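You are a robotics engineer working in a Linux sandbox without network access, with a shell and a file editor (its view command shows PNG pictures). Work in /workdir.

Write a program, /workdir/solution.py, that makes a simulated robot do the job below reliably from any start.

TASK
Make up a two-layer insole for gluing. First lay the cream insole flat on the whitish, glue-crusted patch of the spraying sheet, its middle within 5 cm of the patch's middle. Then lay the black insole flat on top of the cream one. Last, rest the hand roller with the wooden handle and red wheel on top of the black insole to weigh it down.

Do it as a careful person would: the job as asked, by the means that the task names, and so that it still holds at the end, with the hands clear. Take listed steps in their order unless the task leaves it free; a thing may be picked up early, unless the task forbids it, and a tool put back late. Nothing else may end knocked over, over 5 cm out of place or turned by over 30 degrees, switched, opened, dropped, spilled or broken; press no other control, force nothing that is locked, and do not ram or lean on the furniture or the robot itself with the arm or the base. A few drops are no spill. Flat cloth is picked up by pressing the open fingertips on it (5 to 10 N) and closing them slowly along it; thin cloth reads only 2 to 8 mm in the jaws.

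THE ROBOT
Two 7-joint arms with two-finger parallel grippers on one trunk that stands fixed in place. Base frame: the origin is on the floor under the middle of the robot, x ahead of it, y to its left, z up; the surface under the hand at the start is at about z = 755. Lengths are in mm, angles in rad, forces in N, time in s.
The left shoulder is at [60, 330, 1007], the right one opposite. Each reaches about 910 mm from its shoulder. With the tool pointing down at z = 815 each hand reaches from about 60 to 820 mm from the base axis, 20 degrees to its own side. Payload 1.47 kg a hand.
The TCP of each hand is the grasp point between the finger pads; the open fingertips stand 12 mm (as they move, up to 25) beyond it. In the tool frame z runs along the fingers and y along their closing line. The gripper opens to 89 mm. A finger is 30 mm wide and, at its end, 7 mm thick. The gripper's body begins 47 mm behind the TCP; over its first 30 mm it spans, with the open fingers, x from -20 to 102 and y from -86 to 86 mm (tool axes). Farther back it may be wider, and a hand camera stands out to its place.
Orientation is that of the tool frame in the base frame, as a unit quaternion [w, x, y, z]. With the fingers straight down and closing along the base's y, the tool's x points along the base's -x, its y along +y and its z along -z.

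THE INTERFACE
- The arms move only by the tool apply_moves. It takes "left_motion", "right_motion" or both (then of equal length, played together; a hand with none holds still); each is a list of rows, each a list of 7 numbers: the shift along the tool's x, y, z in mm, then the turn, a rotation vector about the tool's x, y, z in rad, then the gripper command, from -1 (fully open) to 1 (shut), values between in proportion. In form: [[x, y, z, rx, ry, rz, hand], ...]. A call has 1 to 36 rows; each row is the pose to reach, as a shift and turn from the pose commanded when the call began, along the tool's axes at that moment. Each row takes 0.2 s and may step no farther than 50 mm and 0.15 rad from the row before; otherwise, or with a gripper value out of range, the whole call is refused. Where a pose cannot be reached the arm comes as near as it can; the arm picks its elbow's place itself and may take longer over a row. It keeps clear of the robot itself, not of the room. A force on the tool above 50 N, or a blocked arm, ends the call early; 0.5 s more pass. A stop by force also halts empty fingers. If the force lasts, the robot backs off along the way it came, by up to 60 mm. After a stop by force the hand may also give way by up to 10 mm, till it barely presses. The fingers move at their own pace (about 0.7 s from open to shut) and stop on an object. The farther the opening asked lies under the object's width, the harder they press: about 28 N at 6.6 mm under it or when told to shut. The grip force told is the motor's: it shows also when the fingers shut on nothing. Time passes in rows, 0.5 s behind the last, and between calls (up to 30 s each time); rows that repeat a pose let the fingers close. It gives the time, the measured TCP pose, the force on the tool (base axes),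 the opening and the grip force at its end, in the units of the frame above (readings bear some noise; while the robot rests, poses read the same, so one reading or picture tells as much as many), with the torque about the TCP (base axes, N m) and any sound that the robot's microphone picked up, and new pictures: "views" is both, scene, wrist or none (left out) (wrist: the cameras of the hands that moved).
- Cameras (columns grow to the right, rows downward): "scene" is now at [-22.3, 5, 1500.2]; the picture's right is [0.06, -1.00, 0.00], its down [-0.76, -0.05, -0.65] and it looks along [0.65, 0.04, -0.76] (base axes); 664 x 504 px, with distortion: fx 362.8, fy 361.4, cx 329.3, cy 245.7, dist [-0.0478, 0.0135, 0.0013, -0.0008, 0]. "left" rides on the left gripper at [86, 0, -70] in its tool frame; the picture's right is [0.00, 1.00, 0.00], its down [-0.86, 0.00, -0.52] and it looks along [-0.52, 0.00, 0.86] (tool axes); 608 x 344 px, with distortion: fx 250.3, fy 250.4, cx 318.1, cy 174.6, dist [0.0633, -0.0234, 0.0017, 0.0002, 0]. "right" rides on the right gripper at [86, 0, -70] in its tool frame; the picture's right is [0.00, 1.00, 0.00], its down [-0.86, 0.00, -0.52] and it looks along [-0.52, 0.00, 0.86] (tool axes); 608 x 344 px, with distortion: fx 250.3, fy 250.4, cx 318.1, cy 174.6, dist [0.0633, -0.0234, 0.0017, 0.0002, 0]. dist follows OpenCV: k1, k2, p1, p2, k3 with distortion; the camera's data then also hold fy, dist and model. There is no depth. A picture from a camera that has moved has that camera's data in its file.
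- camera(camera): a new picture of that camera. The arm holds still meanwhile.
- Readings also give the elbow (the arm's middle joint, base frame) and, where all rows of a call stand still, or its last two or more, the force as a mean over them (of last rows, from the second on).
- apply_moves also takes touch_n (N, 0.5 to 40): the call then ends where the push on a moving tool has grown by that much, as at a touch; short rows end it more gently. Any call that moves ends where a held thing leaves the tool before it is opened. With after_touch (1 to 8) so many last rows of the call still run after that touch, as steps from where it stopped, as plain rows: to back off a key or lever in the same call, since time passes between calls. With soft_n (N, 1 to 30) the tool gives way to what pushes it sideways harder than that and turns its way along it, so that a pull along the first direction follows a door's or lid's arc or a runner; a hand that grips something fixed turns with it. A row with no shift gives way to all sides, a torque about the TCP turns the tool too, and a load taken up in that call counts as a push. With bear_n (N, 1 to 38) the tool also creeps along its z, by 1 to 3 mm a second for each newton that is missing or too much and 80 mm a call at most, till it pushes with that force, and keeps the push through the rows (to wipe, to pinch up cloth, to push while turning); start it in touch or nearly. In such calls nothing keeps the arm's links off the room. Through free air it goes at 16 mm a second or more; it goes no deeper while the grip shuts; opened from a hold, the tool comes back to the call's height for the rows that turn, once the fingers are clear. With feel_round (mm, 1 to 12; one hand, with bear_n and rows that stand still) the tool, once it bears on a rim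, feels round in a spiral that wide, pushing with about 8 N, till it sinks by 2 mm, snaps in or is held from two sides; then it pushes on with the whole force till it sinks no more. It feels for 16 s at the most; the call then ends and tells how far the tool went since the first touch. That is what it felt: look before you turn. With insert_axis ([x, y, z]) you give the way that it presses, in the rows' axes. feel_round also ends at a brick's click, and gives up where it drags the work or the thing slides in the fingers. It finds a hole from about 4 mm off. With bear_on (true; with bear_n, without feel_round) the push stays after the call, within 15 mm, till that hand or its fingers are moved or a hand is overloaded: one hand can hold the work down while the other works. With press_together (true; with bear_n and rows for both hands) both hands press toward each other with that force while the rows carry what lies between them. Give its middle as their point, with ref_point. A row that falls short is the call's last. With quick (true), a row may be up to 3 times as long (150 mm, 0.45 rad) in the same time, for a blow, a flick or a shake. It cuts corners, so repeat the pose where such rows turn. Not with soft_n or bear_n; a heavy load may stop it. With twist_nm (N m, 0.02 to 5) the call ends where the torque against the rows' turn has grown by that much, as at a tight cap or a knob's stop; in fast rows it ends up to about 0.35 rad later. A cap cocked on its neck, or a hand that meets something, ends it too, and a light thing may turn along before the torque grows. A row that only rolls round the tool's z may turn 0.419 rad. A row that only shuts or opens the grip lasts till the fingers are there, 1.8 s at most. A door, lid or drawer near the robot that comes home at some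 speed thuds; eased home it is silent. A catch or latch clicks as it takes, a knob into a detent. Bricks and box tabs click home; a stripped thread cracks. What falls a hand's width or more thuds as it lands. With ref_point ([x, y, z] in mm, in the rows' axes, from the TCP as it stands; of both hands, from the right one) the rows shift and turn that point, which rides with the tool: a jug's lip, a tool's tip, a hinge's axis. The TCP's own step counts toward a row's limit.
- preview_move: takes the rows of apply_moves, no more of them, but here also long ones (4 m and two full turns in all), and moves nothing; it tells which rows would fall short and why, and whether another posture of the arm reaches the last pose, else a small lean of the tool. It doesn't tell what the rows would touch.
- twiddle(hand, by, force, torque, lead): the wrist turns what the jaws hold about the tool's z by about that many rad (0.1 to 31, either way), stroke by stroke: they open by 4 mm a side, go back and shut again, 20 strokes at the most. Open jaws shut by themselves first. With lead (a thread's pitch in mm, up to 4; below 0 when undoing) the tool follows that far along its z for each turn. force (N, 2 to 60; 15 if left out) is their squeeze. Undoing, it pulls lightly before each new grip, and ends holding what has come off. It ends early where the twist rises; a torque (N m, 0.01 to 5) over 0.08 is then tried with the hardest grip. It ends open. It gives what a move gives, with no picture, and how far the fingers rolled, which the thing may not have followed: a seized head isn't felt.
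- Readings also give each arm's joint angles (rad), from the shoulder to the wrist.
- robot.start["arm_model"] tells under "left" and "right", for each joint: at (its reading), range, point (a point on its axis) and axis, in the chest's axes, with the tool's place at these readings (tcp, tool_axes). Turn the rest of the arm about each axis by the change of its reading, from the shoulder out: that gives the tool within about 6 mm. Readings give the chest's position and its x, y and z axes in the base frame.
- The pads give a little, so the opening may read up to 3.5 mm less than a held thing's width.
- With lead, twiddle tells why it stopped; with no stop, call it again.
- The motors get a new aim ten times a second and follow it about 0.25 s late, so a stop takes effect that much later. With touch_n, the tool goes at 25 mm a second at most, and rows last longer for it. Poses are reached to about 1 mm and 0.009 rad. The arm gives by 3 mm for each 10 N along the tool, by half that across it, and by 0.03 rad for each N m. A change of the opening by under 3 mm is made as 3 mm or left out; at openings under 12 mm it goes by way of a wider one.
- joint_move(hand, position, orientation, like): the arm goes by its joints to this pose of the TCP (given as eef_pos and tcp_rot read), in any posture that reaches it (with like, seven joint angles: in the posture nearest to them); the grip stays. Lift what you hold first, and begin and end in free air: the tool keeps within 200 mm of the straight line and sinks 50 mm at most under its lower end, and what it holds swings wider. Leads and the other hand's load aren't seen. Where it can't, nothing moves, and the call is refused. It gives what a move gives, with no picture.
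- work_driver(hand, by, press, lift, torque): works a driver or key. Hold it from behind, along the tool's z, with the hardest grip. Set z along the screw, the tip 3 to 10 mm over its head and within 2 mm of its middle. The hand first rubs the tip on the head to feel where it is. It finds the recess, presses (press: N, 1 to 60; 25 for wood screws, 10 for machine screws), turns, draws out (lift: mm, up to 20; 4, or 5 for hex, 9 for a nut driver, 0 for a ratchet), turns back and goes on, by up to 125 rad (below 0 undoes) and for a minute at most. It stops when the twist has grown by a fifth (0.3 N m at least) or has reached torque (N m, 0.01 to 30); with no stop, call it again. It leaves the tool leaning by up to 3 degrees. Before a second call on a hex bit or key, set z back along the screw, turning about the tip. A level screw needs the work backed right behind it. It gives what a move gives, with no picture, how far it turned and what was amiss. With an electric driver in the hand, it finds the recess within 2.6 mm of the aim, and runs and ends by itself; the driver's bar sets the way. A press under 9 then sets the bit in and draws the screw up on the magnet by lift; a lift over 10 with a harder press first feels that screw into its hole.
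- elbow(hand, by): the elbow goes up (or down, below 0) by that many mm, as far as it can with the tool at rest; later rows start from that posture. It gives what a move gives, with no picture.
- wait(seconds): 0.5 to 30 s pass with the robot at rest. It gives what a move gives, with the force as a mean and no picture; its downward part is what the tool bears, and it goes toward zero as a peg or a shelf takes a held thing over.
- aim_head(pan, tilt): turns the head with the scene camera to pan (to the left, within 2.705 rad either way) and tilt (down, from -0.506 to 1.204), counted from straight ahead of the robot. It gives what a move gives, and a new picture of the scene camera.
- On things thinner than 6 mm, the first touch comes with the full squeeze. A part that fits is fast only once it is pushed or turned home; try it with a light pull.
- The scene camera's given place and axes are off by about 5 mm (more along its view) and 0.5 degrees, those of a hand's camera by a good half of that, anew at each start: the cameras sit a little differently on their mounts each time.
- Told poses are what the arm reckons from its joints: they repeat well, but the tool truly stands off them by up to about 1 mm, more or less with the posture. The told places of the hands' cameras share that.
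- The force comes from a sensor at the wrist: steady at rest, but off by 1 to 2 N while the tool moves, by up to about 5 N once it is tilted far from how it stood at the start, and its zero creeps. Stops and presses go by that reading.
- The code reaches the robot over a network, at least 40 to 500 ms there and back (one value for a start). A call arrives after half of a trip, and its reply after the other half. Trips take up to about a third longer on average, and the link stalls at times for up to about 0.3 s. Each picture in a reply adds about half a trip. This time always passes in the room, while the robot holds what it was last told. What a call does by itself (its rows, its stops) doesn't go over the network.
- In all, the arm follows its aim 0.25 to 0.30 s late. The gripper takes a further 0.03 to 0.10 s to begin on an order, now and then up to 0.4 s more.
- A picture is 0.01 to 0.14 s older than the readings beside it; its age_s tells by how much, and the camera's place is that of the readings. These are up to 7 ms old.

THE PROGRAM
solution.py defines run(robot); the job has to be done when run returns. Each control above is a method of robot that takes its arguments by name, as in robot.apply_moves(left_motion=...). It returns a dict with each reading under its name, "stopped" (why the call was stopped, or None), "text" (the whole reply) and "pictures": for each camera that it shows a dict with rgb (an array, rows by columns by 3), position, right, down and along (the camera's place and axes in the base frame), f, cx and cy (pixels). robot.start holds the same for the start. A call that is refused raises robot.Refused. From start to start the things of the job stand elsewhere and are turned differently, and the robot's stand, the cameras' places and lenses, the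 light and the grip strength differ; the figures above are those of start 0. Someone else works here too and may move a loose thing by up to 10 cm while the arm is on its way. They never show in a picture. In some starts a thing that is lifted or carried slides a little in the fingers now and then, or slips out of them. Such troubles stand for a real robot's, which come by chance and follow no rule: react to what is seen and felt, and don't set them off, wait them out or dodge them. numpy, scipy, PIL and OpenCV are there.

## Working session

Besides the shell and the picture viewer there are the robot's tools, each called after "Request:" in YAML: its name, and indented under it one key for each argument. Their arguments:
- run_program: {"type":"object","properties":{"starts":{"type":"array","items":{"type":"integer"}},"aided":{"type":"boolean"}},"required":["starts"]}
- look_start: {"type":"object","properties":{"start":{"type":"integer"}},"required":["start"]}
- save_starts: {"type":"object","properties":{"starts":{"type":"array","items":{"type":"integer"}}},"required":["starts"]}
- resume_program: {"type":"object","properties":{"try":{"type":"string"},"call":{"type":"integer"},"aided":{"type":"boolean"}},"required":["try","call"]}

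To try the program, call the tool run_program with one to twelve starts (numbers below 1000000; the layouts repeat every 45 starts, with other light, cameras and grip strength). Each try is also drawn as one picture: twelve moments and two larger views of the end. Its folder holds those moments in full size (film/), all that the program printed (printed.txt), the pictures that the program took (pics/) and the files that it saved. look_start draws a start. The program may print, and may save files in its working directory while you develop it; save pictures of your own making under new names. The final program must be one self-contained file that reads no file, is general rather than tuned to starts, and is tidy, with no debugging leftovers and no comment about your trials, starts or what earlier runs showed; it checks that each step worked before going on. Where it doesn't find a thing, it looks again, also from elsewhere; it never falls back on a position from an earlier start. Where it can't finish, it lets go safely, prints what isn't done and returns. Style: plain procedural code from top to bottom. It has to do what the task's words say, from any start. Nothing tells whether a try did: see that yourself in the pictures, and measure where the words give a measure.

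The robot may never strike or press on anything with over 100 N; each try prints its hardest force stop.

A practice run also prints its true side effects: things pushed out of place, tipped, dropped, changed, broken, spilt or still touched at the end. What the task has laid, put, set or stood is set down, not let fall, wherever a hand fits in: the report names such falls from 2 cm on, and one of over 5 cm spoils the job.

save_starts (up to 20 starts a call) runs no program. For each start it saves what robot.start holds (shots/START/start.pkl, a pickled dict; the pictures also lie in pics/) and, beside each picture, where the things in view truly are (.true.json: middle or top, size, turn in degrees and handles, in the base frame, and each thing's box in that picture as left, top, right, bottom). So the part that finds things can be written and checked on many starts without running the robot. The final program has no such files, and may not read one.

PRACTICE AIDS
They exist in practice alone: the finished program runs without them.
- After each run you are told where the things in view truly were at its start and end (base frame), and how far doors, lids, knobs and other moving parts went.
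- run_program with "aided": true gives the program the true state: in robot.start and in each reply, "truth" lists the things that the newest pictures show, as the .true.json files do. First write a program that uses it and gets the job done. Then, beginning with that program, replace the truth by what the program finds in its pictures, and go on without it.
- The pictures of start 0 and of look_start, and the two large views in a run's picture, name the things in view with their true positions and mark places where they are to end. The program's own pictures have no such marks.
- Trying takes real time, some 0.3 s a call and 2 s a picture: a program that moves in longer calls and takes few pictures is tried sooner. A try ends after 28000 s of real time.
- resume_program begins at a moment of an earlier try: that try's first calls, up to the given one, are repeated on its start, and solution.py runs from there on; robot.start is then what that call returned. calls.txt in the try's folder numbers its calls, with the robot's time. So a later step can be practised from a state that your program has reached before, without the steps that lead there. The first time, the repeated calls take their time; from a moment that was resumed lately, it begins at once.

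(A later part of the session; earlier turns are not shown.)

```bash
cd /workdir/dev; cat p1_head.py p2_vision.py
```

```text
"""Lay the cream insole on the glue patch, the black one on it and the roller on top.

The left arm does all the work and looks with its own camera; the right one is parked.
Lengths are in mm, angles in rad. A place on the bench is (x, y, turn). A hand pose is
(x, y, z, heading, lean, roll): x, y, z is the lowest edge of the fingertips, which point
down, lean towards the heading and are rolled about it. A hold is (station, offset, turn,
width, lean): where on a thing the fingers take it, how wide it is there and how they lean.
"""
from itertools import product

import cv2
import numpy as np
from scipy import ndimage
from scipy.optimize import minimize
from scipy.spatial.transform import Rotation

BENCH = 755.0
SHOULDER = np.array([60.0, 330.0, 1007.0])
CAMERA = np.array([86.0, 0.0, -70.0])
PARKED = np.array([330.0, -450.0, BENCH + 300])
OPEN = 89.0
HOVER = 120.0
ROLL = 0.07

# Outline of a 250 mm insole from heel to toe: station, right edge, left edge.
SOLE = np.array([
    (-125, 7, 7), (-124, 1, 14), (-121, -4.5, 22), (-116, -10.5, 28.5), (-110, -15.5, 34),
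    (-100, -20, 39), (-90, -22.5, 40.5), (-80, -23.5, 40.5), (-60, -25, 38), (-40, -28, 34.5),
    (-20, -32.5, 32.5), (0, -38, 34), (20, -42.5, 38), (40, -45, 42.5), (60, -45, 45.5),
    (80, -41, 43.5), (90, -37, 40.5), (100, -32, 37), (110, -25, 31), (116, -19, 25.5),
    (121, -12.5, 18.5), (124, -5.5, 10.5), (125, 2.5, 2.5)])
# Outline of the roller from the end of its handle to its wheel: station, half width.
ROLLER_SIDE = np.array([
    (-78, 0), (-76, 6), (-68, 11.5), (-20, 13.5), (27, 8.5), (27, 2.5), (48, 2.5), (48, 28),
    (52, 30), (78, 30), (78, 23), (97, 23), (97, 0)])
WHEEL = np.array([77.5, 0.0])

SOLE_RIM = np.vstack([SOLE[:, [0, 1]], SOLE[::-1][:, [0, 2]]])
ROLLER_RIM = np.vstack([ROLLER_SIDE * (1, -1), ROLLER_SIDE[::-1]])
RIM = {'cream': SOLE_RIM, 'black': SOLE_RIM * 1.08, 'roller': ROLLER_RIM}
LEVEL = {'cream': BENCH + 4, 'black': BENCH + 7, 'roller': BENCH + 13}
TOP_DOWN = ('roller', 'black', 'cream')
TITLE = {'cream': 'the cream insole', 'black': 'the black insole', 'roller': 'the roller'}

# Insoles are pinched across their waist, the roller across its frame or where it balances.
# The first grip puts a thing in its place; the others serve to turn it or to move it aside.
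GRIPS = {'cream': ((-40, 3, np.pi - 0.16, 62), (-40, 3, -0.16, 62)),
         'black': ((-43, 3.3, np.pi - 0.16, 67), (-43, 3.3, -0.16, 67)),
         'roller': ((61, 0, np.pi, 61), (23, 0, 0, 21), (21, 0, np.pi, 21))}
# Share of its width that an insole keeps while it is pinched.
PINCHED = 0.8
LEANS = (-0.2, 0, 0.2, 0.35, 0.5, 0.62, 0.74, 0.85)
# Where to look for things: distance and direction from the shoulder.
SEARCH = ((830, -0.3), (700, 0.3), (400, -0.5), (650, -0.1), (830, 0.1), (400, -1.0),
          (830, 0.5), (330, 0), (620, 0.6), (620, -0.6))
EASY_JOINTS = [0, 0, 0, 2, 0, 0.7, 0]
ROUNDS = 30


# ---------------------------------------------------------------- plane geometry

def unit(angle):
    return np.array([np.cos(angle), np.sin(angle)])


def wrap(angle):
    return (angle + np.pi) % (2 * np.pi) - np.pi


def bearing(point):
    """Direction from the shoulder to a point."""
    return np.arctan2(point[1] - SHOULDER[1], point[0] - SHOULDER[0])


def distance(point):
    """Level distance from the shoulder to a point."""
    return np.linalg.norm(point[:2] - SHOULDER[:2])


def from_shoulder(radius, direction):
    return SHOULDER[:2] + radius * unit(direction)


def to_bench(place, points):
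    c, s = unit(place[2])
    return np.asarray(points, float) @ np.array([[c, s], [-s, c]]) + place[:2]


def to_thing(place, points):
    c, s = unit(place[2])
    return (np.asarray(points, float) - place[:2]) @ np.array([[c, -s], [s, c]])


def place_on(place, relative):
    """The place on the bench of something that is placed relative to a thing."""
    return np.r_[to_bench(place, relative[:2]), place[2] + relative[2]]


def rim_samples(name, count=120):
    """Evenly spaced points of a thing's outline, and the outline's direction at them."""
    rim = RIM[name] @ (1, 1j)
    run = np.r_[0, np.cumsum(abs(np.diff(rim)))]
    at = (np.arange(count) + 0.5) * run[-1] / count
    points = np.interp(at, run, rim)
    along = np.interp(at + 1.5, run, rim) - np.interp(at - 1.5, run, rim)
    return np.c_[points.real, points.imag], along / abs(along)


def depth_inside(name, place, points):
    """How far bench points lie inside a thing's outline (below 0: outside)."""
    rim = to_bench(place, RIM[name]).astype(np.float32)
    return np.array([cv2.pointPolygonTest(rim, (float(x), float(y)), True)
                     for x, y in np.reshape(points, (-1, 2))])


def clearance(name, place, other, other_place):
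    """Least distance between two outlines (below 0: they overlap)."""
    return -depth_inside(name, place, to_bench(other_place, rim_samples(other, 60)[0])).max()


def mismatch(name, place, other_place):
    """Largest distance between like points of a thing at two places."""
    shifts = to_bench(place, RIM[name]) - to_bench(other_place, RIM[name])
    return np.linalg.norm(shifts, axis=1).max()


# ---------------------------------------------------------------- pictures

def tool_frame(reply, hand='left'):
    w, x, y, z = reply[hand + '_tcp_rot']
    return np.array(reply[hand + '_eef_pos'], float), Rotation.from_quat([x, y, z, w]).as_matrix()


def fingertip(gap):
    """How far the fingertips stand beyond the TCP at this opening."""
    return np.interp(gap, (0, 30, 50, 60, 70, 80, 89), (24.5, 25, 23, 21.3, 18.7, 15.7, 12.5))


def project(picture, points):
    """Pixels of points in the base frame; far outside the picture where they can't be seen."""
    ray = points - np.asarray(picture['position'])
    depth = np.maximum(ray @ picture['along'], 1e-3)
    x, y = ray @ picture['right'] / depth, ray @ picture['down'] / depth
    r2 = x * x + y * y
    k1, k2, p1, p2, k3 = picture['dist']
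    gain = np.where(r2 < 2.8, 1 + k1 * r2 + k2 * r2 ** 2 + k3 * r2 ** 3, 1)
    u = x * gain + np.where(r2 < 2.8, 2 * p1 * x * y + p2 * (r2 + 2 * x * x), 0)
    v = y * gain + np.where(r2 < 2.8, 2 * p2 * x * y + p1 * (r2 + 2 * y * y), 0)
    pixels = np.stack([u * picture['f'] + picture['cx'], v * picture['fy'] + picture['cy']], -1)
    return np.clip(pixels, -5000, 5000).astype(np.float32)


def prepare(reply):
    """The hand's picture with its colours (brightness, redness, blueness) and a finger mask."""
    picture = dict(reply['pictures']['left'])
    r, g, b = cv2.split(np.log(cv2.GaussianBlur(np.float32(picture['rgb']), (0, 0), 0.8) + 6))
    picture['colour'] = np.dstack([(r + g + b) / 3, r - g, b - g])
    free = np.zeros(r.shape, np.uint8)
    free[3:-3, 3:-3] = 1
    tcp, axes = tool_frame(reply)
    half, tip = reply['left_finger_gap'] / 2, fingertip(reply['left_finger_gap'])
    for side in (1, -1):
        finger = [(x, side * y, z) for x in (-18, 18) for y, z in (
            (half - 3, tip + 2), (half + 10, tip + 2), (half - 3, tip - 55), (half + 15, tip - 55))]
        linkage = [(x, side * y, z) for x in (-18, 18) for y, z in (
            (half, tip - 45), (half + 20, tip - 45), (half, -55), (65, -55))]
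        for part in (finger, linkage):
            pixels = project(picture, tcp + np.array(part) @ axes.T)
            cv2.fillConvexPoly(free, cv2.convexHull(np.int32(pixels)), 0)
    picture['free'] = free
    return picture


def plan_view(picture, middle, reach, level, cell):
    """The picture redrawn as a square map of a level plane; rows run along x, columns along y."""
    ticks = np.arange(-reach, reach + cell / 2, cell)
    x, y = np.meshgrid(middle[0] + ticks, middle[1] + ticks, indexing='ij')
    pixels = project(picture, np.dstack([x, y, np.full_like(x, level)]))
    pixel_size = (picture['position'][2] - level) / picture['f']
    colour = cv2.GaussianBlur(picture['colour'], (0, 0), max(0.3, 0.6 * cell / pixel_size))
    colour = cv2.remap(colour, pixels, None, cv2.INTER_LINEAR, borderMode=cv2.BORDER_REPLICATE)
    seen = cv2.remap(picture['free'], pixels, None, cv2.INTER_NEAREST)
    slopes = np.gradient(colour * np.float32((1, 2.5, 2.5)), cell, axis=(0, 1))
    edges = ((slopes[0] + 1j * slopes[1]) ** 2).sum(2) * seen
    faint = 0.025 / np.hypot(cell, pixel_size)
    return {'corner': np.array([x[0, 0], y[0, 0]]), 'cell': cell, 'colour': colour,
            'seen': seen.astype(np.float32), 'edges': edges / (abs(edges) + faint ** 2),
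            'sharp': edges / np.sqrt(abs(edges) + faint ** 2) / faint}


def sample(view, layer, points):
    return ndimage.map_coordinates(layer, ((points - view['corner']) / view['cell']).T, order=1)


def colour_at(view, points):
    """Median colour at those of the points that are in sight, or None."""
    points = points[sample(view, view['seen'], points) > 0.99]
    if len(points) < 3:
        return None
    return np.array([np.median(sample(view, view['colour'][..., k], points)) for k in range(3)])


def rough_places(view, name, count=5):
    """The places in a map where edges agree best with a thing's outline."""
    points, along = rim_samples(name)
    half = int(np.linalg.norm(points, axis=1).max() / view['cell']) + 2
    layers = [np.float32(view['edges'].real), np.float32(view['edges'].imag)]
    best = np.full(view['seen'].shape, -np.inf)
    best_turn = np.zeros_like(best)
    for turn in np.radians(np.arange(0, 360, 4)):
        cells = np.rint(to_bench(np.array([0, 0, turn]), points) / view['cell']).astype(int) + half
        stencil = np.zeros((2 * half + 1,) * 2, np.complex64)
        np.add.at(stencil, tuple(cells.T), -(along * np.exp(1j * turn)) ** 2)
        score = sum(cv2.filter2D(layer, -1, np.float32(part), borderType=cv2.BORDER_CONSTANT)
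                    for layer, part in zip(layers, (stencil.real, stencil.imag)))
        best_turn[score > best] = turn
        best = np.maximum(best, score)
    peaks = np.argwhere(best == ndimage.maximum_filter(best, 9))
    peaks = peaks[np.argsort(-best[tuple(peaks.T)])[:count]]
    return [np.r_[view['corner'] + peak * view['cell'], best_turn[tuple(peak)]] for peak in peaks]


def fit_outline(picture, name, guess, level, squash=1):
    """Refine a place; gives it with how well edges follow the outline and how much is in sight.

    The level is fitted along with it, as the camera's height is known to a few mm only.
    """
    points, along = rim_samples(name)
    foot, height = picture['position'][:2], picture['position'][2] - level
    stiffness = 0.03 if name == 'roller' else 0.002

    def outline(fit):
        return foot + (to_bench(fit, points * (1, squash)) - foot) * (1 + fit[3] / height)

    def agreement(view, layer, fit):
        values = sample(view, view[layer], outline(fit))
        return -(values * np.conj(along * np.exp(1j * fit[2])) ** 2).real

    def cost(steps, view, layer):
        return -agreement(view, layer, steps * scale).mean() / (1 + stiffness * steps[3] ** 2)

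    fit, scale = np.r_[guess, 0], np.array([1, 1, 0.01, 1])
    for cell, layer in ((4, 'edges'), (1.2, 'sharp')):
        view = plan_view(picture, fit, 175, level, cell)
        simplex = fit / scale + np.vstack([np.zeros(4), np.eye(4) * cell])
        fit = scale * minimize(cost, fit / scale, (view, layer), method='Nelder-Mead',
                               options={'initial_simplex': simplex, 'xatol': 0.1, 'fatol': 1e-3}).x
    in_sight = sample(view, view['seen'], outline(fit)) > 0.99
    quality = agreement(view, 'edges', fit)[in_sight].sum() / max(in_sight.sum(), 1)
    return fit[:3], quality, in_sight.mean(), view


def has_its_colour(view, name, place):
    """Whether the inside of a fitted outline is coloured like that thing."""
    points = rim_samples(name)[0]
    around = colour_at(view, to_bench(place, points * (1.15, 1.5)))
    if name == 'roller':
        wheel = WHEEL + np.mgrid[-10:11:5, -12:13:6].reshape(2, -1).T
        inside = colour_at(view, to_bench(place, wheel))
    else:
        inside = colour_at(view, to_bench(place, points * (0.9, 0.75)))
    if inside is None or around is None:
        return False
    if name == 'roller':
        return inside[1] > max(around[1] + 0.2, 0.5)
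    if name == 'black':
        return inside[0] < around[0] - 0.1 and inside[1] - inside[2] < 0.55
    stands_out = inside[0] > around[0] - 0.15 or inside[2] < around[2] - 0.05
    return stands_out and inside[1] < 0.45 and inside[2] < 0


def judge(picture, name, guess, least_quality, least_seen):
    """A refined place and its merit, which is 0 unless the thing really shows there."""
    place, quality, seen, view = fit_outline(picture, name, guess, LEVEL[name])
    good = quality > least_quality and seen > least_seen and has_its_colour(view, name, place)
    return place, quality * np.sqrt(seen) * good


def confirm(picture, name, guess):
    """The thing's exact place if the picture shows it about where guessed, else None."""
    place, merit = judge(picture, name, guess, 0.42 if name == 'roller' else 0.7, 0.2)
    return place if merit else None


def ground_view(picture, level):
    camera, along = picture['position'], picture['along']
    height = camera[2] - level
    return plan_view(picture, camera[:2] - along[:2] * height / along[2], 1.5 * height, level, 3)


def detect(picture, name):
    """The thing's place anywhere in the picture, or None."""
    guesses = rough_places(ground_view(picture, LEVEL[name]), name)
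    demands = (0.58, 0.6) if name == 'roller' else (0.83, 0.45)
    fits = [judge(picture, name, guess, *demands) for guess in guesses]
    place, merit = max(fits, key=lambda fit: fit[1])
    return place if merit else None


def share_in_sight(picture, name, place):
    points = to_bench(place, rim_samples(name)[0])
    pixels = project(picture, np.c_[points, np.full(len(points), LEVEL[name])])
    return cv2.remap(picture['free'], pixels[None], None, cv2.INTER_NEAREST).mean()


def blank_out(picture, name, place):
    """Mark a thing's footprint as out of sight, for what may lie under it."""
    points = to_bench(place, RIM[name] * (1.04, 1.12))
    pixels = project(picture, np.c_[points, np.full(len(points), LEVEL[name])])
    cv2.fillPoly(picture['free'], [np.int32(pixels)], 0)


def largest_blob(mask):
    labels = ndimage.label(ndimage.binary_opening(mask, np.ones((7, 7))))[0]
    return labels == 1 + np.bincount(labels.ravel(), minlength=2)[1:].argmax()


def patch_middle(picture, cream_colour):
    """Middle of the glue crust, which is whiter than the cream insole but not bluish; or None."""
    view = ground_view(picture, BENCH)
    light, red, blue = cv2.split(cv2.GaussianBlur(view['colour'], (0, 0), 1.5) - cream_colour)
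    crust = (view['seen'] > 0) & (light > -0.7) & (red < 0.02) & (blue > 0.025) & (blue < 0.18)
    crust = largest_blob(crust)
    if crust.any():
        crust = largest_blob(crust & (light > np.median(light[crust]) - 0.45))
    if not crust.any():
        return None
    low, high = np.percentile(view['corner'] + np.argwhere(crust) * view['cell'], (1, 99), axis=0)
    return (low + high) / 2 if 200 < min(high - low) and max(high - low) < 500 else None


def observe(picture, seen):
    """Update the places of the things that are lost or should show in this picture."""
    due = [name for name in TOP_DOWN
           if seen[name] is None or share_in_sight(picture, name, seen[name]) > 0.6]
    for name in due:
        place = None if seen[name] is None else confirm(picture, name, seen[name])
        if place is None:
            place = detect(picture, name)
        if place is not None:
            seen[name] = place
            blank_out(picture, name, place)
        elif seen[name] is not None and share_in_sight(picture, name, seen[name]) > 0.5:
            seen[name] = None
```

```bash
cd /workdir/dev; cat p3_motion.py p4_handle.py
```

```text
# ---------------------------------------------------------------- moving the hand

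class Setback(Exception):
    """A step did not come out as planned."""


def hand_axes(pose):
    """The tool's axes, with the camera on the side that the fingers lean to."""
    heading, lean, roll = pose[3:]
    return Rotation.from_euler('ZXY', (heading, roll, -lean)).as_matrix() * (1, -1, -1)


def tip_offset(pose, gap):
    """From the TCP to the lowest edge of the fingertips, in the base frame."""
    return hand_axes(pose) @ (-15 * np.clip(pose[4] / 0.2, -1, 1), 0, fingertip(gap))


def hand_pose(arm):
    tcp, axes = tool_frame(arm['reply'])
    heading = np.arctan2(axes[0, 1], -axes[1, 1])
    lean = np.arctan2(axes[:2, 2] @ unit(heading), axes[:2, 0] @ unit(heading))
    pose = np.r_[tcp, heading, lean, -np.arcsin(axes[2, 1])]
    pose[:3] += tip_offset(pose, max(arm['gap'], arm['width']))
    return pose


def raised(pose, by):
    return pose + (0, 0, by, 0, 0, 0)


def at_height(pose, height):
    return raised(pose, height - pose[2])


def rolled(pose, roll):
    return np.r_[pose[:5], roll]


def stretch(pose):
    """How far from the shoulder the wrist has to be for this pose."""
    axis = hand_axes(pose)[:, 2]
    span = pose[:3] - tip_offset(pose, 80) - 247 * axis - SHOULDER
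    along = span @ axis
    return np.hypot(along, np.sqrt(span @ span - along ** 2) - 76)


def skew(pose):
    return abs(wrap(pose[3] - bearing(pose)))


def wrist_bend(pose):
    """About how far the wrist is from being straight, where a small roll swings the arm."""
    lean = np.interp(distance(pose), (420, 600, 840), (0.35, 0.5, 0.85))
    forearm = np.r_[np.sin(lean) * unit(bearing(pose)), -np.cos(lean)]
    return np.linalg.norm(hand_axes(pose)[:, 2] - forearm)


def reachable(pose):
    """Near the shoulder, fingers that lean well outward would make the wrist flip over."""
    flips = distance(pose) < 520 and pose[4] > 0.25 and skew(pose) < 1.5
    return 175 < stretch(pose) < 640 and skew(pose) < 2.7 and not flips


def poses_between(start, goal, shares):
    """Poses on the way; the hand never turns through the heading that faces the shoulder."""
    start, goal = np.array(start), np.array(goal)
    for pose in (start, goal):
        pose[3] = bearing(pose) + wrap(pose[3] - bearing(pose))
    return start + np.outer(shares, goal - start)


def play(arm, poses, gaps, **options):
    """Run through poses and openings, a row each; gives the reason of a stop, if any."""
    for first in range(0, len(poses), 36):
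        tcp, axes = tool_frame(arm['reply'])
        rows = []
        for pose, gap in list(zip(poses, gaps))[first:first + 36]:
            shift = (pose[:3] - tip_offset(pose, max(gap, arm['width'])) - tcp) @ axes
            turn = Rotation.from_matrix(axes.T @ hand_axes(pose)).as_rotvec()
            rows.append(np.r_[shift, turn, 1 - 2 * gap / OPEN].tolist())
        arm['reply'], arm['gap'] = arm['robot'].apply_moves(left_motion=rows, **options), gap
        if arm['reply']['stopped']:
            break
    return arm['reply']['stopped']


def move(arm, goal, gap=None, step=40):
    """Ease the fingertips to a pose and an opening, and check that they got there."""
    start, end = poses_between(hand_pose(arm), goal, (0, 1))
    size = (np.linalg.norm((end - start)[:3]) / step + np.linalg.norm((end - start)[3:]) / 0.13)
    count = min(int(size * np.pi / 2) + 2, 36)
    shares = (1 - np.cos(np.pi * np.arange(1, count + 1) / count)) / 2
    if size * np.pi / 2 > count:
        move(arm, (start + end) / 2, gap, step)
        return move(arm, goal, gap, step)
    gaps = np.full(count, arm['gap'] if gap is None else gap)
    stopped = play(arm, poses_between(start, end, shares), gaps)
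    if stopped or np.linalg.norm(hand_pose(arm)[:3] - goal[:3]) > 10:
        raise Setback(stopped or 'the hand fell short of its pose')


def touch_down(arm, pose, lowest, force=2):
    """Sink slowly over a pose until something is felt; gives the height of that."""
    heights = np.arange(hand_pose(arm)[2] - 2, lowest - 2, -2)
    poses = [at_height(pose, height) for height in heights]
    if not play(arm, poses, [arm['gap']] * len(poses), touch_n=force):
        raise Setback('nothing was felt under the hand')
    return hand_pose(arm)[2]


def work_fingers(arm, pose, gap):
    """Open or shut the fingers slowly while their tips keep their place."""
    gaps = np.linspace(arm['gap'], gap, max(int(abs(gap - arm['gap']) / 3.5), 1) + 1)[1:]
    gaps = np.r_[gaps, gap, gap]
    stopped = play(arm, [pose] * len(gaps), gaps)
    if stopped:
        raise Setback(stopped)


def photograph(arm):
    return prepare({**arm['reply'], 'pictures': arm['robot'].camera(camera='left')['pictures']})


def view_pose(spot, height):
    """A pose from which the camera looks at a spot as steeply as the arm allows."""
    heading = bearing(spot)
    wanted = distance(spot) - 30
    for radius in sorted(range(300, 900, 10), key=lambda radius: abs(radius - wanted)):
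        lean = np.clip(0.54 + np.arctan2(wanted - radius, height), 0, 0.8)
        pose = np.r_[from_shoulder(radius, heading), BENCH + height, heading, lean, 0]
        pose[:3] += tip_offset(pose, OPEN) - hand_axes(pose) @ CAMERA
        if 230 < stretch(pose) < 610:
            break
    return pose


def shift_hand(arm, hand, position):
    """Take an open hand straight to a position, without turning it."""
    tcp, axes = tool_frame(arm['reply'], hand)
    shift = (position - tcp) @ axes
    count = int(np.linalg.norm(shift) / 35) + 1
    rows = [[*(shift * (k + 1) / count).tolist(), 0, 0, 0, -1] for k in range(count)]
    arm['reply'] = arm['robot'].apply_moves(**{hand + '_motion': rows})


def twisted(arm):
    joints = np.abs(arm['reply']['left_joint angles'])
    return max(joints[2], joints[4]) > 1.5 or skew(hand_pose(arm)) > 2.75


def untwist(arm, pose=None):
    """Take an easy posture at a high pose, by default over the clear part of the bench."""
    if pose is None:
        pose = view_pose(from_shoulder(600, 0), 400)
    position = pose[:3] - tip_offset(pose, OPEN)
    x, y, z, w = Rotation.from_matrix(hand_axes(pose)).as_quat().tolist()
    shift_hand(arm, 'left', position)
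    arm['gap'] = OPEN
    arm['reply'] = arm['robot'].joint_move(hand='left', position=position.tolist(),
                                           orientation=[w, x, y, z], like=EASY_JOINTS)


def look(arm, spot, height):
    if twisted(arm):
        untwist(arm)
    move(arm, view_pose(np.array(spot, float), height), OPEN)
    return photograph(arm)


# ---------------------------------------------------------------- planning a move

def hold_pose(place, hold, height):
    x, y, heading = place_on(place, hold)
    return np.array([x, y, height, heading, hold[4], 0])


def route(name, place, goal, hold, height):
    """Start, way point and end of a carry. The roller comes in from the front, past the gun."""
    start, end = hold_pose(place, hold, height), hold_pose(goal, hold, height)
    via = end.copy()
    if name == 'roller':
        via[:2] = from_shoulder(370, bearing(goal) + 0.06)
    else:
        via[:2] = 0.4 * start[:2] + 0.6 * end[:2]
    return start, via, end


def poses_along(start, via, end):
    shares = np.linspace(0, 1, 7)
    return [*poses_between(start, via, shares), *poses_between(via, end, shares[2::2])]


def choose_hold(name, place, goal, grips, failed):
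    """The handiest hold that serves all the way from a place to a goal, or None."""
    costs = {}
    for (rank, (station, offset, turn, width)), lean in product(enumerate(grips), LEANS):
        if name == 'roller':  # taken by the middle of the pads, not by their lowest edge
            station -= 11 * np.sign(lean) * np.cos(turn)
        hold = (station, offset, turn, width, lean)
        poses = poses_along(*route(name, place, goal, hold, BENCH))
        approach = [raised(poses[0], HOVER), rolled(poses[0], ROLL), rolled(poses[0], -ROLL)]
        failures = sum(hold == other and mismatch(name, place, spot) < 15 for other, spot in failed)
        if failures < 2 and all(map(reachable, approach + poses)):
            strain = max(abs(stretch(pose) - 410) for pose in poses)
            costs[hold] = (abs(lean - (0.2 if name == 'roller' else 0.4)) + rank / 5 + failures / 4
                           + max(strain - 200, 0) / 60 + max(map(skew, poses)) / 3
                           + 4 * max(0.15 - wrist_bend(poses[0]), 0))
    return min(costs, key=costs.get, default=None)


def carry_height(seen, name, goal, hold):
    """As low as will do, so that nothing can fall far; higher only to pass over the roller."""
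    if name == 'roller':
        return BENCH + 22
    for pose in poses_along(*route(name, seen[name], goal, hold, BENCH)):
        turn = pose[3] - hold[2]
        place = np.r_[pose[:2] - to_bench(np.array([0, 0, turn]), hold[:2]), turn]
        if clearance(name, place, 'roller', seen['roller']) < 15:
            return BENCH + 42
    return BENCH + 16


# ---------------------------------------------------------------- handling things

def check_place(arm, seen, name, tolerance):
    """Look whether a thing still lies where it did, and note its place more exactly."""
    place = confirm(photograph(arm), name, seen[name])
    if place is None or mismatch(name, place, seen[name]) > tolerance:
        raise Setback('it is not where it was seen')
    seen[name] = place


def check_grip(arm):
    reply = arm['reply']
    if reply['left_finger_gap'] < arm['gap'] + 1.2 or reply['left_grip_force'] < 4:
        raise Setback('the fingers hold nothing')


def feel_ground(arm, pose):
    """The height of the ground under the lower of the open fingers."""
    move(arm, at_height(pose, BENCH + 14))
    height = touch_down(arm, pose, BENCH - 14)
    height -= abs(hand_pose(arm)[5]) * (arm['gap'] + 10) / 2
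    if height > BENCH + 9:
        raise Setback('something is in the way of the fingers')
    return height


def stand_fingers(arm, pose, floor):
    """Feel the ground under each finger; gives the pose at which both stand on it."""
    heights = [max(feel_ground(arm, rolled(pose, roll)), floor) for roll in (-ROLL, ROLL)]
    move(arm, raised(hand_pose(arm), 4))
    roll = np.clip((heights[0] - heights[1]) / (arm['gap'] + 10), -ROLL, ROLL)
    return at_height(rolled(pose, roll), np.mean(heights) - 0.3)


def pick_up(arm, seen, name, hold):
    width = hold[3]
    opening = width + (21 if name == 'roller' else 15)
    move(arm, hold_pose(seen[name], hold, BENCH + HOVER))
    if twisted(arm):
        untwist(arm, hand_pose(arm))
    for height, tolerance in ((70, 25), (30, 10)):
        move(arm, hold_pose(seen[name], hold, BENCH + height), opening)
        check_place(arm, seen, name, tolerance)
    pose = hold_pose(seen[name], hold, BENCH)
    if name == 'roller':
        pose[2] = feel_ground(arm, pose) + 1
    else:
        on_cream = name == 'black' and depth_inside('cream', seen['cream'], pose[:2])[0] > 0
        pose = stand_fingers(arm, pose, BENCH + 3.5 if on_cream else 0)
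    move(arm, pose)
    check_place(arm, seen, name, 12)
    arm['width'] = width - 2
    work_fingers(arm, pose, width - 14)
    check_grip(arm)


def release(arm, pose, gap):
    """Open the fingers where they are and take them up out of the way."""
    work_fingers(arm, raised(pose, 0.5), gap)
    arm['width'] = 0
    move(arm, at_height(rolled(pose, 0), max(pose[2], BENCH + 70)))


def set_down(arm, name, goal, hold):
    """Put the thing down; an insole that has slid along the fingers is set right first."""
    for tries_left in (2, 1, 0):
        pose = hold_pose(goal, hold, hand_pose(arm)[2])
        move(arm, pose, step=15)
        pose[2] = touch_down(arm, pose, BENCH - 14, 3)
        check_grip(arm)
        if name == 'roller' or not tries_left:
            break
        place, quality, _, _ = fit_outline(photograph(arm), name, goal, pose[2] + 4, PINCHED)
        station = to_thing(place, pose[:2])[0]
        if quality < 0.75 or abs(station - hold[0]) < 5:
            break
        hold = (station, *hold[1:])
        move(arm, raised(pose, 9), step=15)
    release(arm, pose, hold[3] + 16)


def carry(arm, poses):
    """Take the held thing through poses, as long as it sits between the fingers as it did."""
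    for pose in poses:
        before = arm['reply']['left_finger_gap']
        move(arm, pose, step=25)
        check_grip(arm)
        if arm['reply']['left_finger_gap'] < before - 3:
            raise Setback('it is slipping out of the fingers')


def carry_over(arm, seen, name, goal, hold):
    pick_up(arm, seen, name, hold)
    start, via, end = route(name, seen[name], goal, hold, carry_height(seen, name, goal, hold))
    carry(arm, [start, via])
    if name == 'roller' and depth_inside('black', seen['black'], goal[:2])[0] > 0:
        # A sagging handle would shove the insoles: level it on the bench, then carry it raised.
        touch_down(arm, via, BENCH - 14, 3)
        poses = poses_between(via, end, (0, 0.3, 0.65, 1))
        poses[:, 4] += (0, 0.11, 0.17, 0.2)
        carry(arm, poses)
    else:
        carry(arm, [end])
    set_down(arm, name, goal, hold)
    seen[name] = goal


def drag_nearer(arm, seen, name):
    """Draw an insole that lies out of reach towards the shoulder under the fingertips."""
    heading = bearing(seen[name])
    inner = np.vstack([rim_samples(name, 40)[0] * share for share in (0.1, 0.3, 0.5, 0.7)])
    poses = [np.r_[point, BENCH, heading, 0.8, 0] for point in to_bench(seen[name], inner)]
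    poses = [pose for pose in poses if reachable(pose)]
    if name == 'roller' or not poses:
        raise Setback('it lies out of reach')
    best = seen[name][:2] + 18 * unit(heading)
    pose = min(poses, key=lambda pose: np.linalg.norm(pose[:2] - best))
    move(arm, raised(pose, 70), 25)
    move(arm, raised(pose, 16))
    check_place(arm, seen, name, 15)
    pose[2] = touch_down(arm, pose, BENCH - 14) - 2
    stroke = [pose - np.r_[way * unit(heading), 0, 0, 0, 0] for way in range(0, 101, 5)]
    stopped = play(arm, stroke, [arm['gap']] * len(stroke))
    if stopped:
        raise Setback(stopped)
    move(arm, at_height(stroke[-1], BENCH + 70))


def let_go(arm):
    """After a setback: put down whatever is still held, and rise."""
    try:
        if arm['width']:
            check_grip(arm)
            touch_down(arm, hand_pose(arm), BENCH - 14, 3)
    except Setback:
        pass
    try:
        release(arm, hand_pose(arm), OPEN)
    except Setback as setback:
        print('Could not rise:', setback)
```

```bash
cd /workdir/dev; cat p5_run.py; cat b.sh wrap.py sm.py cl.sh h.py ed.py
```

```text
# ---------------------------------------------------------------- the job

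def search(arm, seen, begun):
    """Look round until the places of all three things are known."""
    for height in (400, 300):
        for spot in SEARCH:
            if all(place is not None for place in seen.values()):
                return
            observe(look(arm, from_shoulder(*spot), height), seen)
    if begun and seen['cream'] is None:  # then it can only be hidden under the black insole
        seen['cream'] = seen['black']
    lost = [name for name in TOP_DOWN if seen[name] is None]
    if lost:
        raise Setback('not found: ' + ', '.join(lost))


def find_patch(arm, cream):
    """The middle of the glue patch, measured in a picture that is aimed at it."""
    view = ground_view(look(arm, cream, 400), BENCH)
    colour = colour_at(view, to_bench(cream, RIM['cream'] * 0.7))
    for spot in SEARCH if colour is not None else ():
        rough = patch_middle(look(arm, from_shoulder(*spot), 400), colour)
        if rough is not None:
            middle = patch_middle(look(arm, rough + 70 * unit(bearing(rough)), 440), colour)
            if middle is not None:
                return middle
    raise Setback('not found: the glue patch')


def lay_out(patch, seen):
    """The cream insole's goal, and free spots where things can be put down for a new hold."""
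    for nearer in range(27, 43, 3):
        middle = to_bench(np.r_[patch, bearing(patch)], (-nearer, 16))
        goal = np.r_[middle, bearing(middle) + np.pi]
        if stretch(hold_pose(goal, (*GRIPS['black'][0], LEANS[-1]), BENCH)) < 630:
            break
    beside = max(bearing(seen['black']), bearing(patch) + 0.66)
    return {'goal': goal,
            'cream': from_shoulder(630, bearing(patch) + 0.2),
            'black': from_shoulder(630, beside),
            'roller': from_shoulder(420, bearing(middle))}


def open_step(seen, layout):
    """The first thing that isn't in place, and its goal; None when all is done."""
    cream, black, roller = seen['cream'], seen['black'], seen['roller']
    goal = layout['goal']
    if np.linalg.norm(cream[:2] - goal[:2]) > 20 or mismatch('cream', cream, goal) > 60:
        return 'cream', goal
    if mismatch('black', black, cream) > 20:
        return 'black', cream
    feet = to_bench(roller, [WHEEL + (0, 18), WHEEL - (0, 18), (-65, 0)])
    if depth_inside('black', black, feet).min() < 3:
        # The wheel goes on the broad forefoot, nearer to the toe where the reach calls for it.
        return 'roller', place_on(black, (np.clip(distance(black) - 805, -10, 25), 5, -0.06))
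    return None


def plan_move(seen, layout, name, goal, failed):
    """The next move for a step: clear its way, put its thing in place or first turn that."""
    in_the_way = [other for other in TOP_DOWN[:TOP_DOWN.index(name)] for place in (seen[name], goal)
                  if clearance(name, place, other, seen[other]) < (10 if other == 'roller' else 25)]
    if in_the_way:
        name, hold = in_the_way[0], None
    else:
        hold = choose_hold(name, seen[name], goal, GRIPS[name][:1], failed)
    for turn in sorted(np.arange(-12, 13) / 4, key=abs):
        if hold is not None:
            break
        goal = np.r_[layout[name], bearing(layout[name]) + np.pi + turn]
        hold = choose_hold(name, seen[name], goal, GRIPS[name], failed)
    return name, goal, hold


def advance(arm, seen, name, goal, hold, failed):
    """Make a planned move; gives the spot where its outcome will show."""
    try:
        if hold is None:
            drag_nearer(arm, seen, name)
        else:
            carry_over(arm, seen, name, goal, hold)
            return goal
    except Setback as setback:
        print(f'Setback with {TITLE[name]}: {setback}')
        failed.append((hold, seen[name]))
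        let_go(arm)
    seen[name] = None
    return hand_pose(arm)


def run(robot):
    arm = {'robot': robot, 'reply': robot.start, 'gap': OPEN, 'width': 0}
    seen = dict.fromkeys(TOP_DOWN)
    layout, spot, failed, troubles = None, None, [], 0
    step = ('cream', None)
    for _ in range(ROUNDS):
        try:
            if spot is None:
                shift_hand(arm, 'right', PARKED)
                untwist(arm)
            else:
                observe(look(arm, spot, 300), seen)
            search(arm, seen, layout is not None)
            layout = layout or lay_out(find_patch(arm, seen['cream']), seen)
            step = open_step(seen, layout)
            if step is None or sum(hold is None for hold, _ in failed) > 4:
                break
            spot = advance(arm, seen, *plan_move(seen, layout, *step, failed), failed)
        except (Setback, robot.Refused) as trouble:
            print('Trouble:', trouble)
            let_go(arm)
            troubles += 1
            if troubles == 4:
                break
    if step is None:
        print('Done: the cream insole lies on the patch, the black one on it, the roller on top.')
    else:
        for name in TOP_DOWN[TOP_DOWN.index(step[0])::-1]:
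            print(f'Not done: {TITLE[name]} is not in its place.')
#!/bin/bash
cd /workdir/dev
cat p1_head.py p2_vision.py p3_motion.py p4_handle.py p5_run.py > core.py
if [ "$1" = final ]; then cp core.py ../solution.py; else cat core.py wrap.py > ../solution.py; fi
python -c "import ast;ast.parse(open('../solution.py').read())"


# DEV WRAPPER
import time as _time
_log = open('log.txt', 'w', buffering=1)
_T = {}
_N = {'medium foam insole': 'cream', 'large black foam insole': 'black', 'hand roller': 'roller'}
_S = {'call': 0}
def _L(*a): print(*a, file=_log)
def _f(v):
    if v is None: return 'None'
    if isinstance(v, (np.ndarray, tuple, list)) and len(v) and np.isscalar(v[0]):
        return '(' + ','.join(f'{x:.1f}' if abs(x) > 7 else f'{x:.2f}' for x in v) + ')'
    if isinstance(v, (tuple, list)): return '[' + ' '.join(_f(x) for x in v[:3]) + ']'
    if isinstance(v, float): return f'{v:.2f}'
    if isinstance(v, dict): return '' if 'robot' in v or 'rgb' in v else '{' + ' '.join(f'{k}:{_f(x)}' for k, x in v.items()) + '}'
    return str(v)
class _R:
    def __init__(s, r): s.r = r; s.start = r.start; s.Refused = r.Refused
    def __getattr__(s, n):
        def f(**k):
            _S['call'] += 1
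            r = getattr(s.r, n)(**k)
            if n != 'camera':
                rows = len(k.get('left_motion', []))
                _L(f"    #{_S['call']} {n[:5]} n{rows} t{r['t']:.0f} {r['left_eef_pos']} F{r['left_ft_force']} gap {r['left_finger_gap']} {r['left_grip_force']}N j{r.get('left_joint angles')}", (r['stopped'] or '')[:70], 'SOUND' if 'thud' in r['text'] else '')
            else:
                o = ''
                for t in r.get('truth', []):
                    if t['name'] in _N:
                        _T[_N[t['name']]] = np.r_[t['centre'][:2], np.radians(t['yaw'])]
                        o += f" | {_N[t['name']]} {t['centre']} {np.radians(t['yaw']):.2f} t{t['tilt']} {t['foot_top_z']}"
                _L(f"    #{_S['call']} PIC", o)
            return r
        return f
def _wrap(name, before=False):
    fn = globals()[name]
    def g(*a, **k):
        if before: _L(name.upper(), ' '.join(_f(x) for x in a))
        t0 = _time.time()
        try: r = fn(*a, **k)
        except Setback as e:
            _L('  !!', name, e); raise
        if not before:
            err = ''
            if name in ('confirm', 'detect') and r is not None and a[1] in _T:
                d = r - _T[a[1]]; err = f'err ({d[0]:.1f},{d[1]:.1f},{np.degrees(wrap(d[2])):.1f})'
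            _L('  ', name, a[1] if name in ('confirm', 'detect') else '', '->', _f(r), err, _S.pop('q', '') if name=='confirm' else '')
        return r
    globals()[name] = g
_fo = fit_outline
def fit_outline(*a):
    r = _fo(*a); _S['q'] = f'q{r[1]:.2f} s{r[2]:.2f}'
    if len(a) > 4: _L('   inhand', _f(r[0]), _S['q'])
    return r
for _n in ('confirm', 'detect', 'patch_middle', 'touch_down', 'stand_fingers', 'feel_ground', 'lay_out', 'carry_height'): _wrap(_n)
for _n in ('untwist', 'carry_over', 'drag_nearer', 'set_down', 'let_go', 'open_step', 'look', 'release'): _wrap(_n, True)
_run = run
def run(robot): _run(_R(robot))
# summary of a run: moves and setbacks
import re,glob,sys
for d in sorted(glob.glob(f'/workdir/runs/{sys.argv[1]}_*')):
    o=''
    for l in open(d+'/log.txt'):
        m=re.match(r'CARRY_OVER .*\} (\w+) \S+ \((.*)\)',l)
        if m: h=m[2].split(','); o+=f' | {m[1][0]} s{h[0]} l{h[4]}{"*" if float(h[2])<1 else ""}'
        if l.startswith('DRAG'): o+=' | drag'
        if l.startswith('UNTWIST'): o+=' U'
        m=re.match(r'\s+!! (carry_over|drag_nearer|release|look) (.*)',l)
        if m: o+=' !'+('slip' if 'left the tool' in m[2] else m[2][:22])
        if 'inhand' in l: o+=' ih'
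        if 'SOUND' in l: o+=' THUD'
    print(d.split('_start')[1],o)
#!/bin/bash
# cl.sh RUN FROM TO [things to hide]
awk -v a=$2 -v b=$3 '{ if (match($0,/#[0-9]+/)) c=substr($0,RSTART+1,RLENGTH-1)+0; if (c>=a && c<=b) print }' /workdir/runs/$1/log.txt | sed -E "s/\| (${4:-none}) [^|]*//g; s/ F\[[^]]*\]//; s/\{.*\}//; s/apply //; s/stopped in row ([0-9]+) \(left hand\): /STOP\1 /; s/the force on the tool changed.*/force/; s/([0-9]\.[0-9]{2})[0-9]/\1/g" | cut -c1-${5:-170}
import glob,json,os,re
from lib import load,mont,start
import lib
exec(open('/workdir/dev/p1_head.py').read()+open('/workdir/dev/p2_vision.py').read())
def pic_from(path,gap=89):
    p=load(path)
    R=np.stack([None]*0 or [np.zeros(3)]*3,1)
    # tool axes from camera axes
    C=np.stack([p['right'],p['down'],p['along']],1)
    M=np.array([[0,-0.857,-0.515],[1,0,0],[0,-0.515,0.857]])
    R=Rotation.from_matrix(C@M.T); tcp=p['position']-R.as_matrix()@(86,0,-70)
    x,y,z,w=R.as_quat()
    return prepare({'pictures':{'left':p},'left_tcp_rot':[w,x,y,z],'left_eef_pos':tcp,'left_finger_gap':gap})
NAMES={'cream':'medium foam insole','black':'large black foam insole','roller':'hand roller','patch':'spraying sheet'}
def truth(s):
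    s%=45; T={}
    for c in ['scene','left','right']:
        for t in json.load(open(f'/workdir/shots/{s}/pics/000_{c}.true.json'))['things']: T.setdefault(t['name'],t)
    return {n:np.r_[T[m].get('centre',T[m].get('top'))[:2],np.radians(T[m]['yaw'])] for n,m in NAMES.items()}
def run_pics(r):
    """call number -> (file, gap, truth dict)"""
    files=sorted(glob.glob(f'/workdir/runs/{r}/pics/*_left.png'),key=lambda f:int(os.path.basename(f).split('_')[0]))[1:]
    out={}; gap=89; k=0
    for l in open(f'/workdir/runs/{r}/log.txt'):
        m=re.search(r' gap ([\d.]+)',l)
        if m: gap=float(m[1])
        m=re.match(r'\s+#(\d+) PIC',l)
        if m and k<len(files):
            T={a:np.array([float(x),float(y),float(t),float(z)]) for a,x,y,z,t in re.findall(r'\| (\w+) \[([-\d.]+), ([-\d.]+), ([-\d.]+)\] ([-\d.]+)',l)}
            out[int(m[1])]=(files[k],gap,T); k+=1
    return out
def show(items,n=2,scale=1.3,gain=1.4):
    ims=[]
    for r,c in items:
        f,g,T=run_pics(r)[c]
        p=pic_from(f,g); im=np.uint8(np.clip(p['rgb']*gain,0,255))
        im[cv2.Canny(p['free']*255,50,100)>0]=(0,255,0)
        cv2.putText(im,f'{r} #{c}',(8,18),0,0.5,(255,255,0),1); ims.append(im)
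    mont(ims,n,scale=scale)
def sub(f,a,b):
    s=open(f).read(); assert s.count(a)==1,(f,a,s.count(a)); open(f,'w').write(s.replace(a,b))
```

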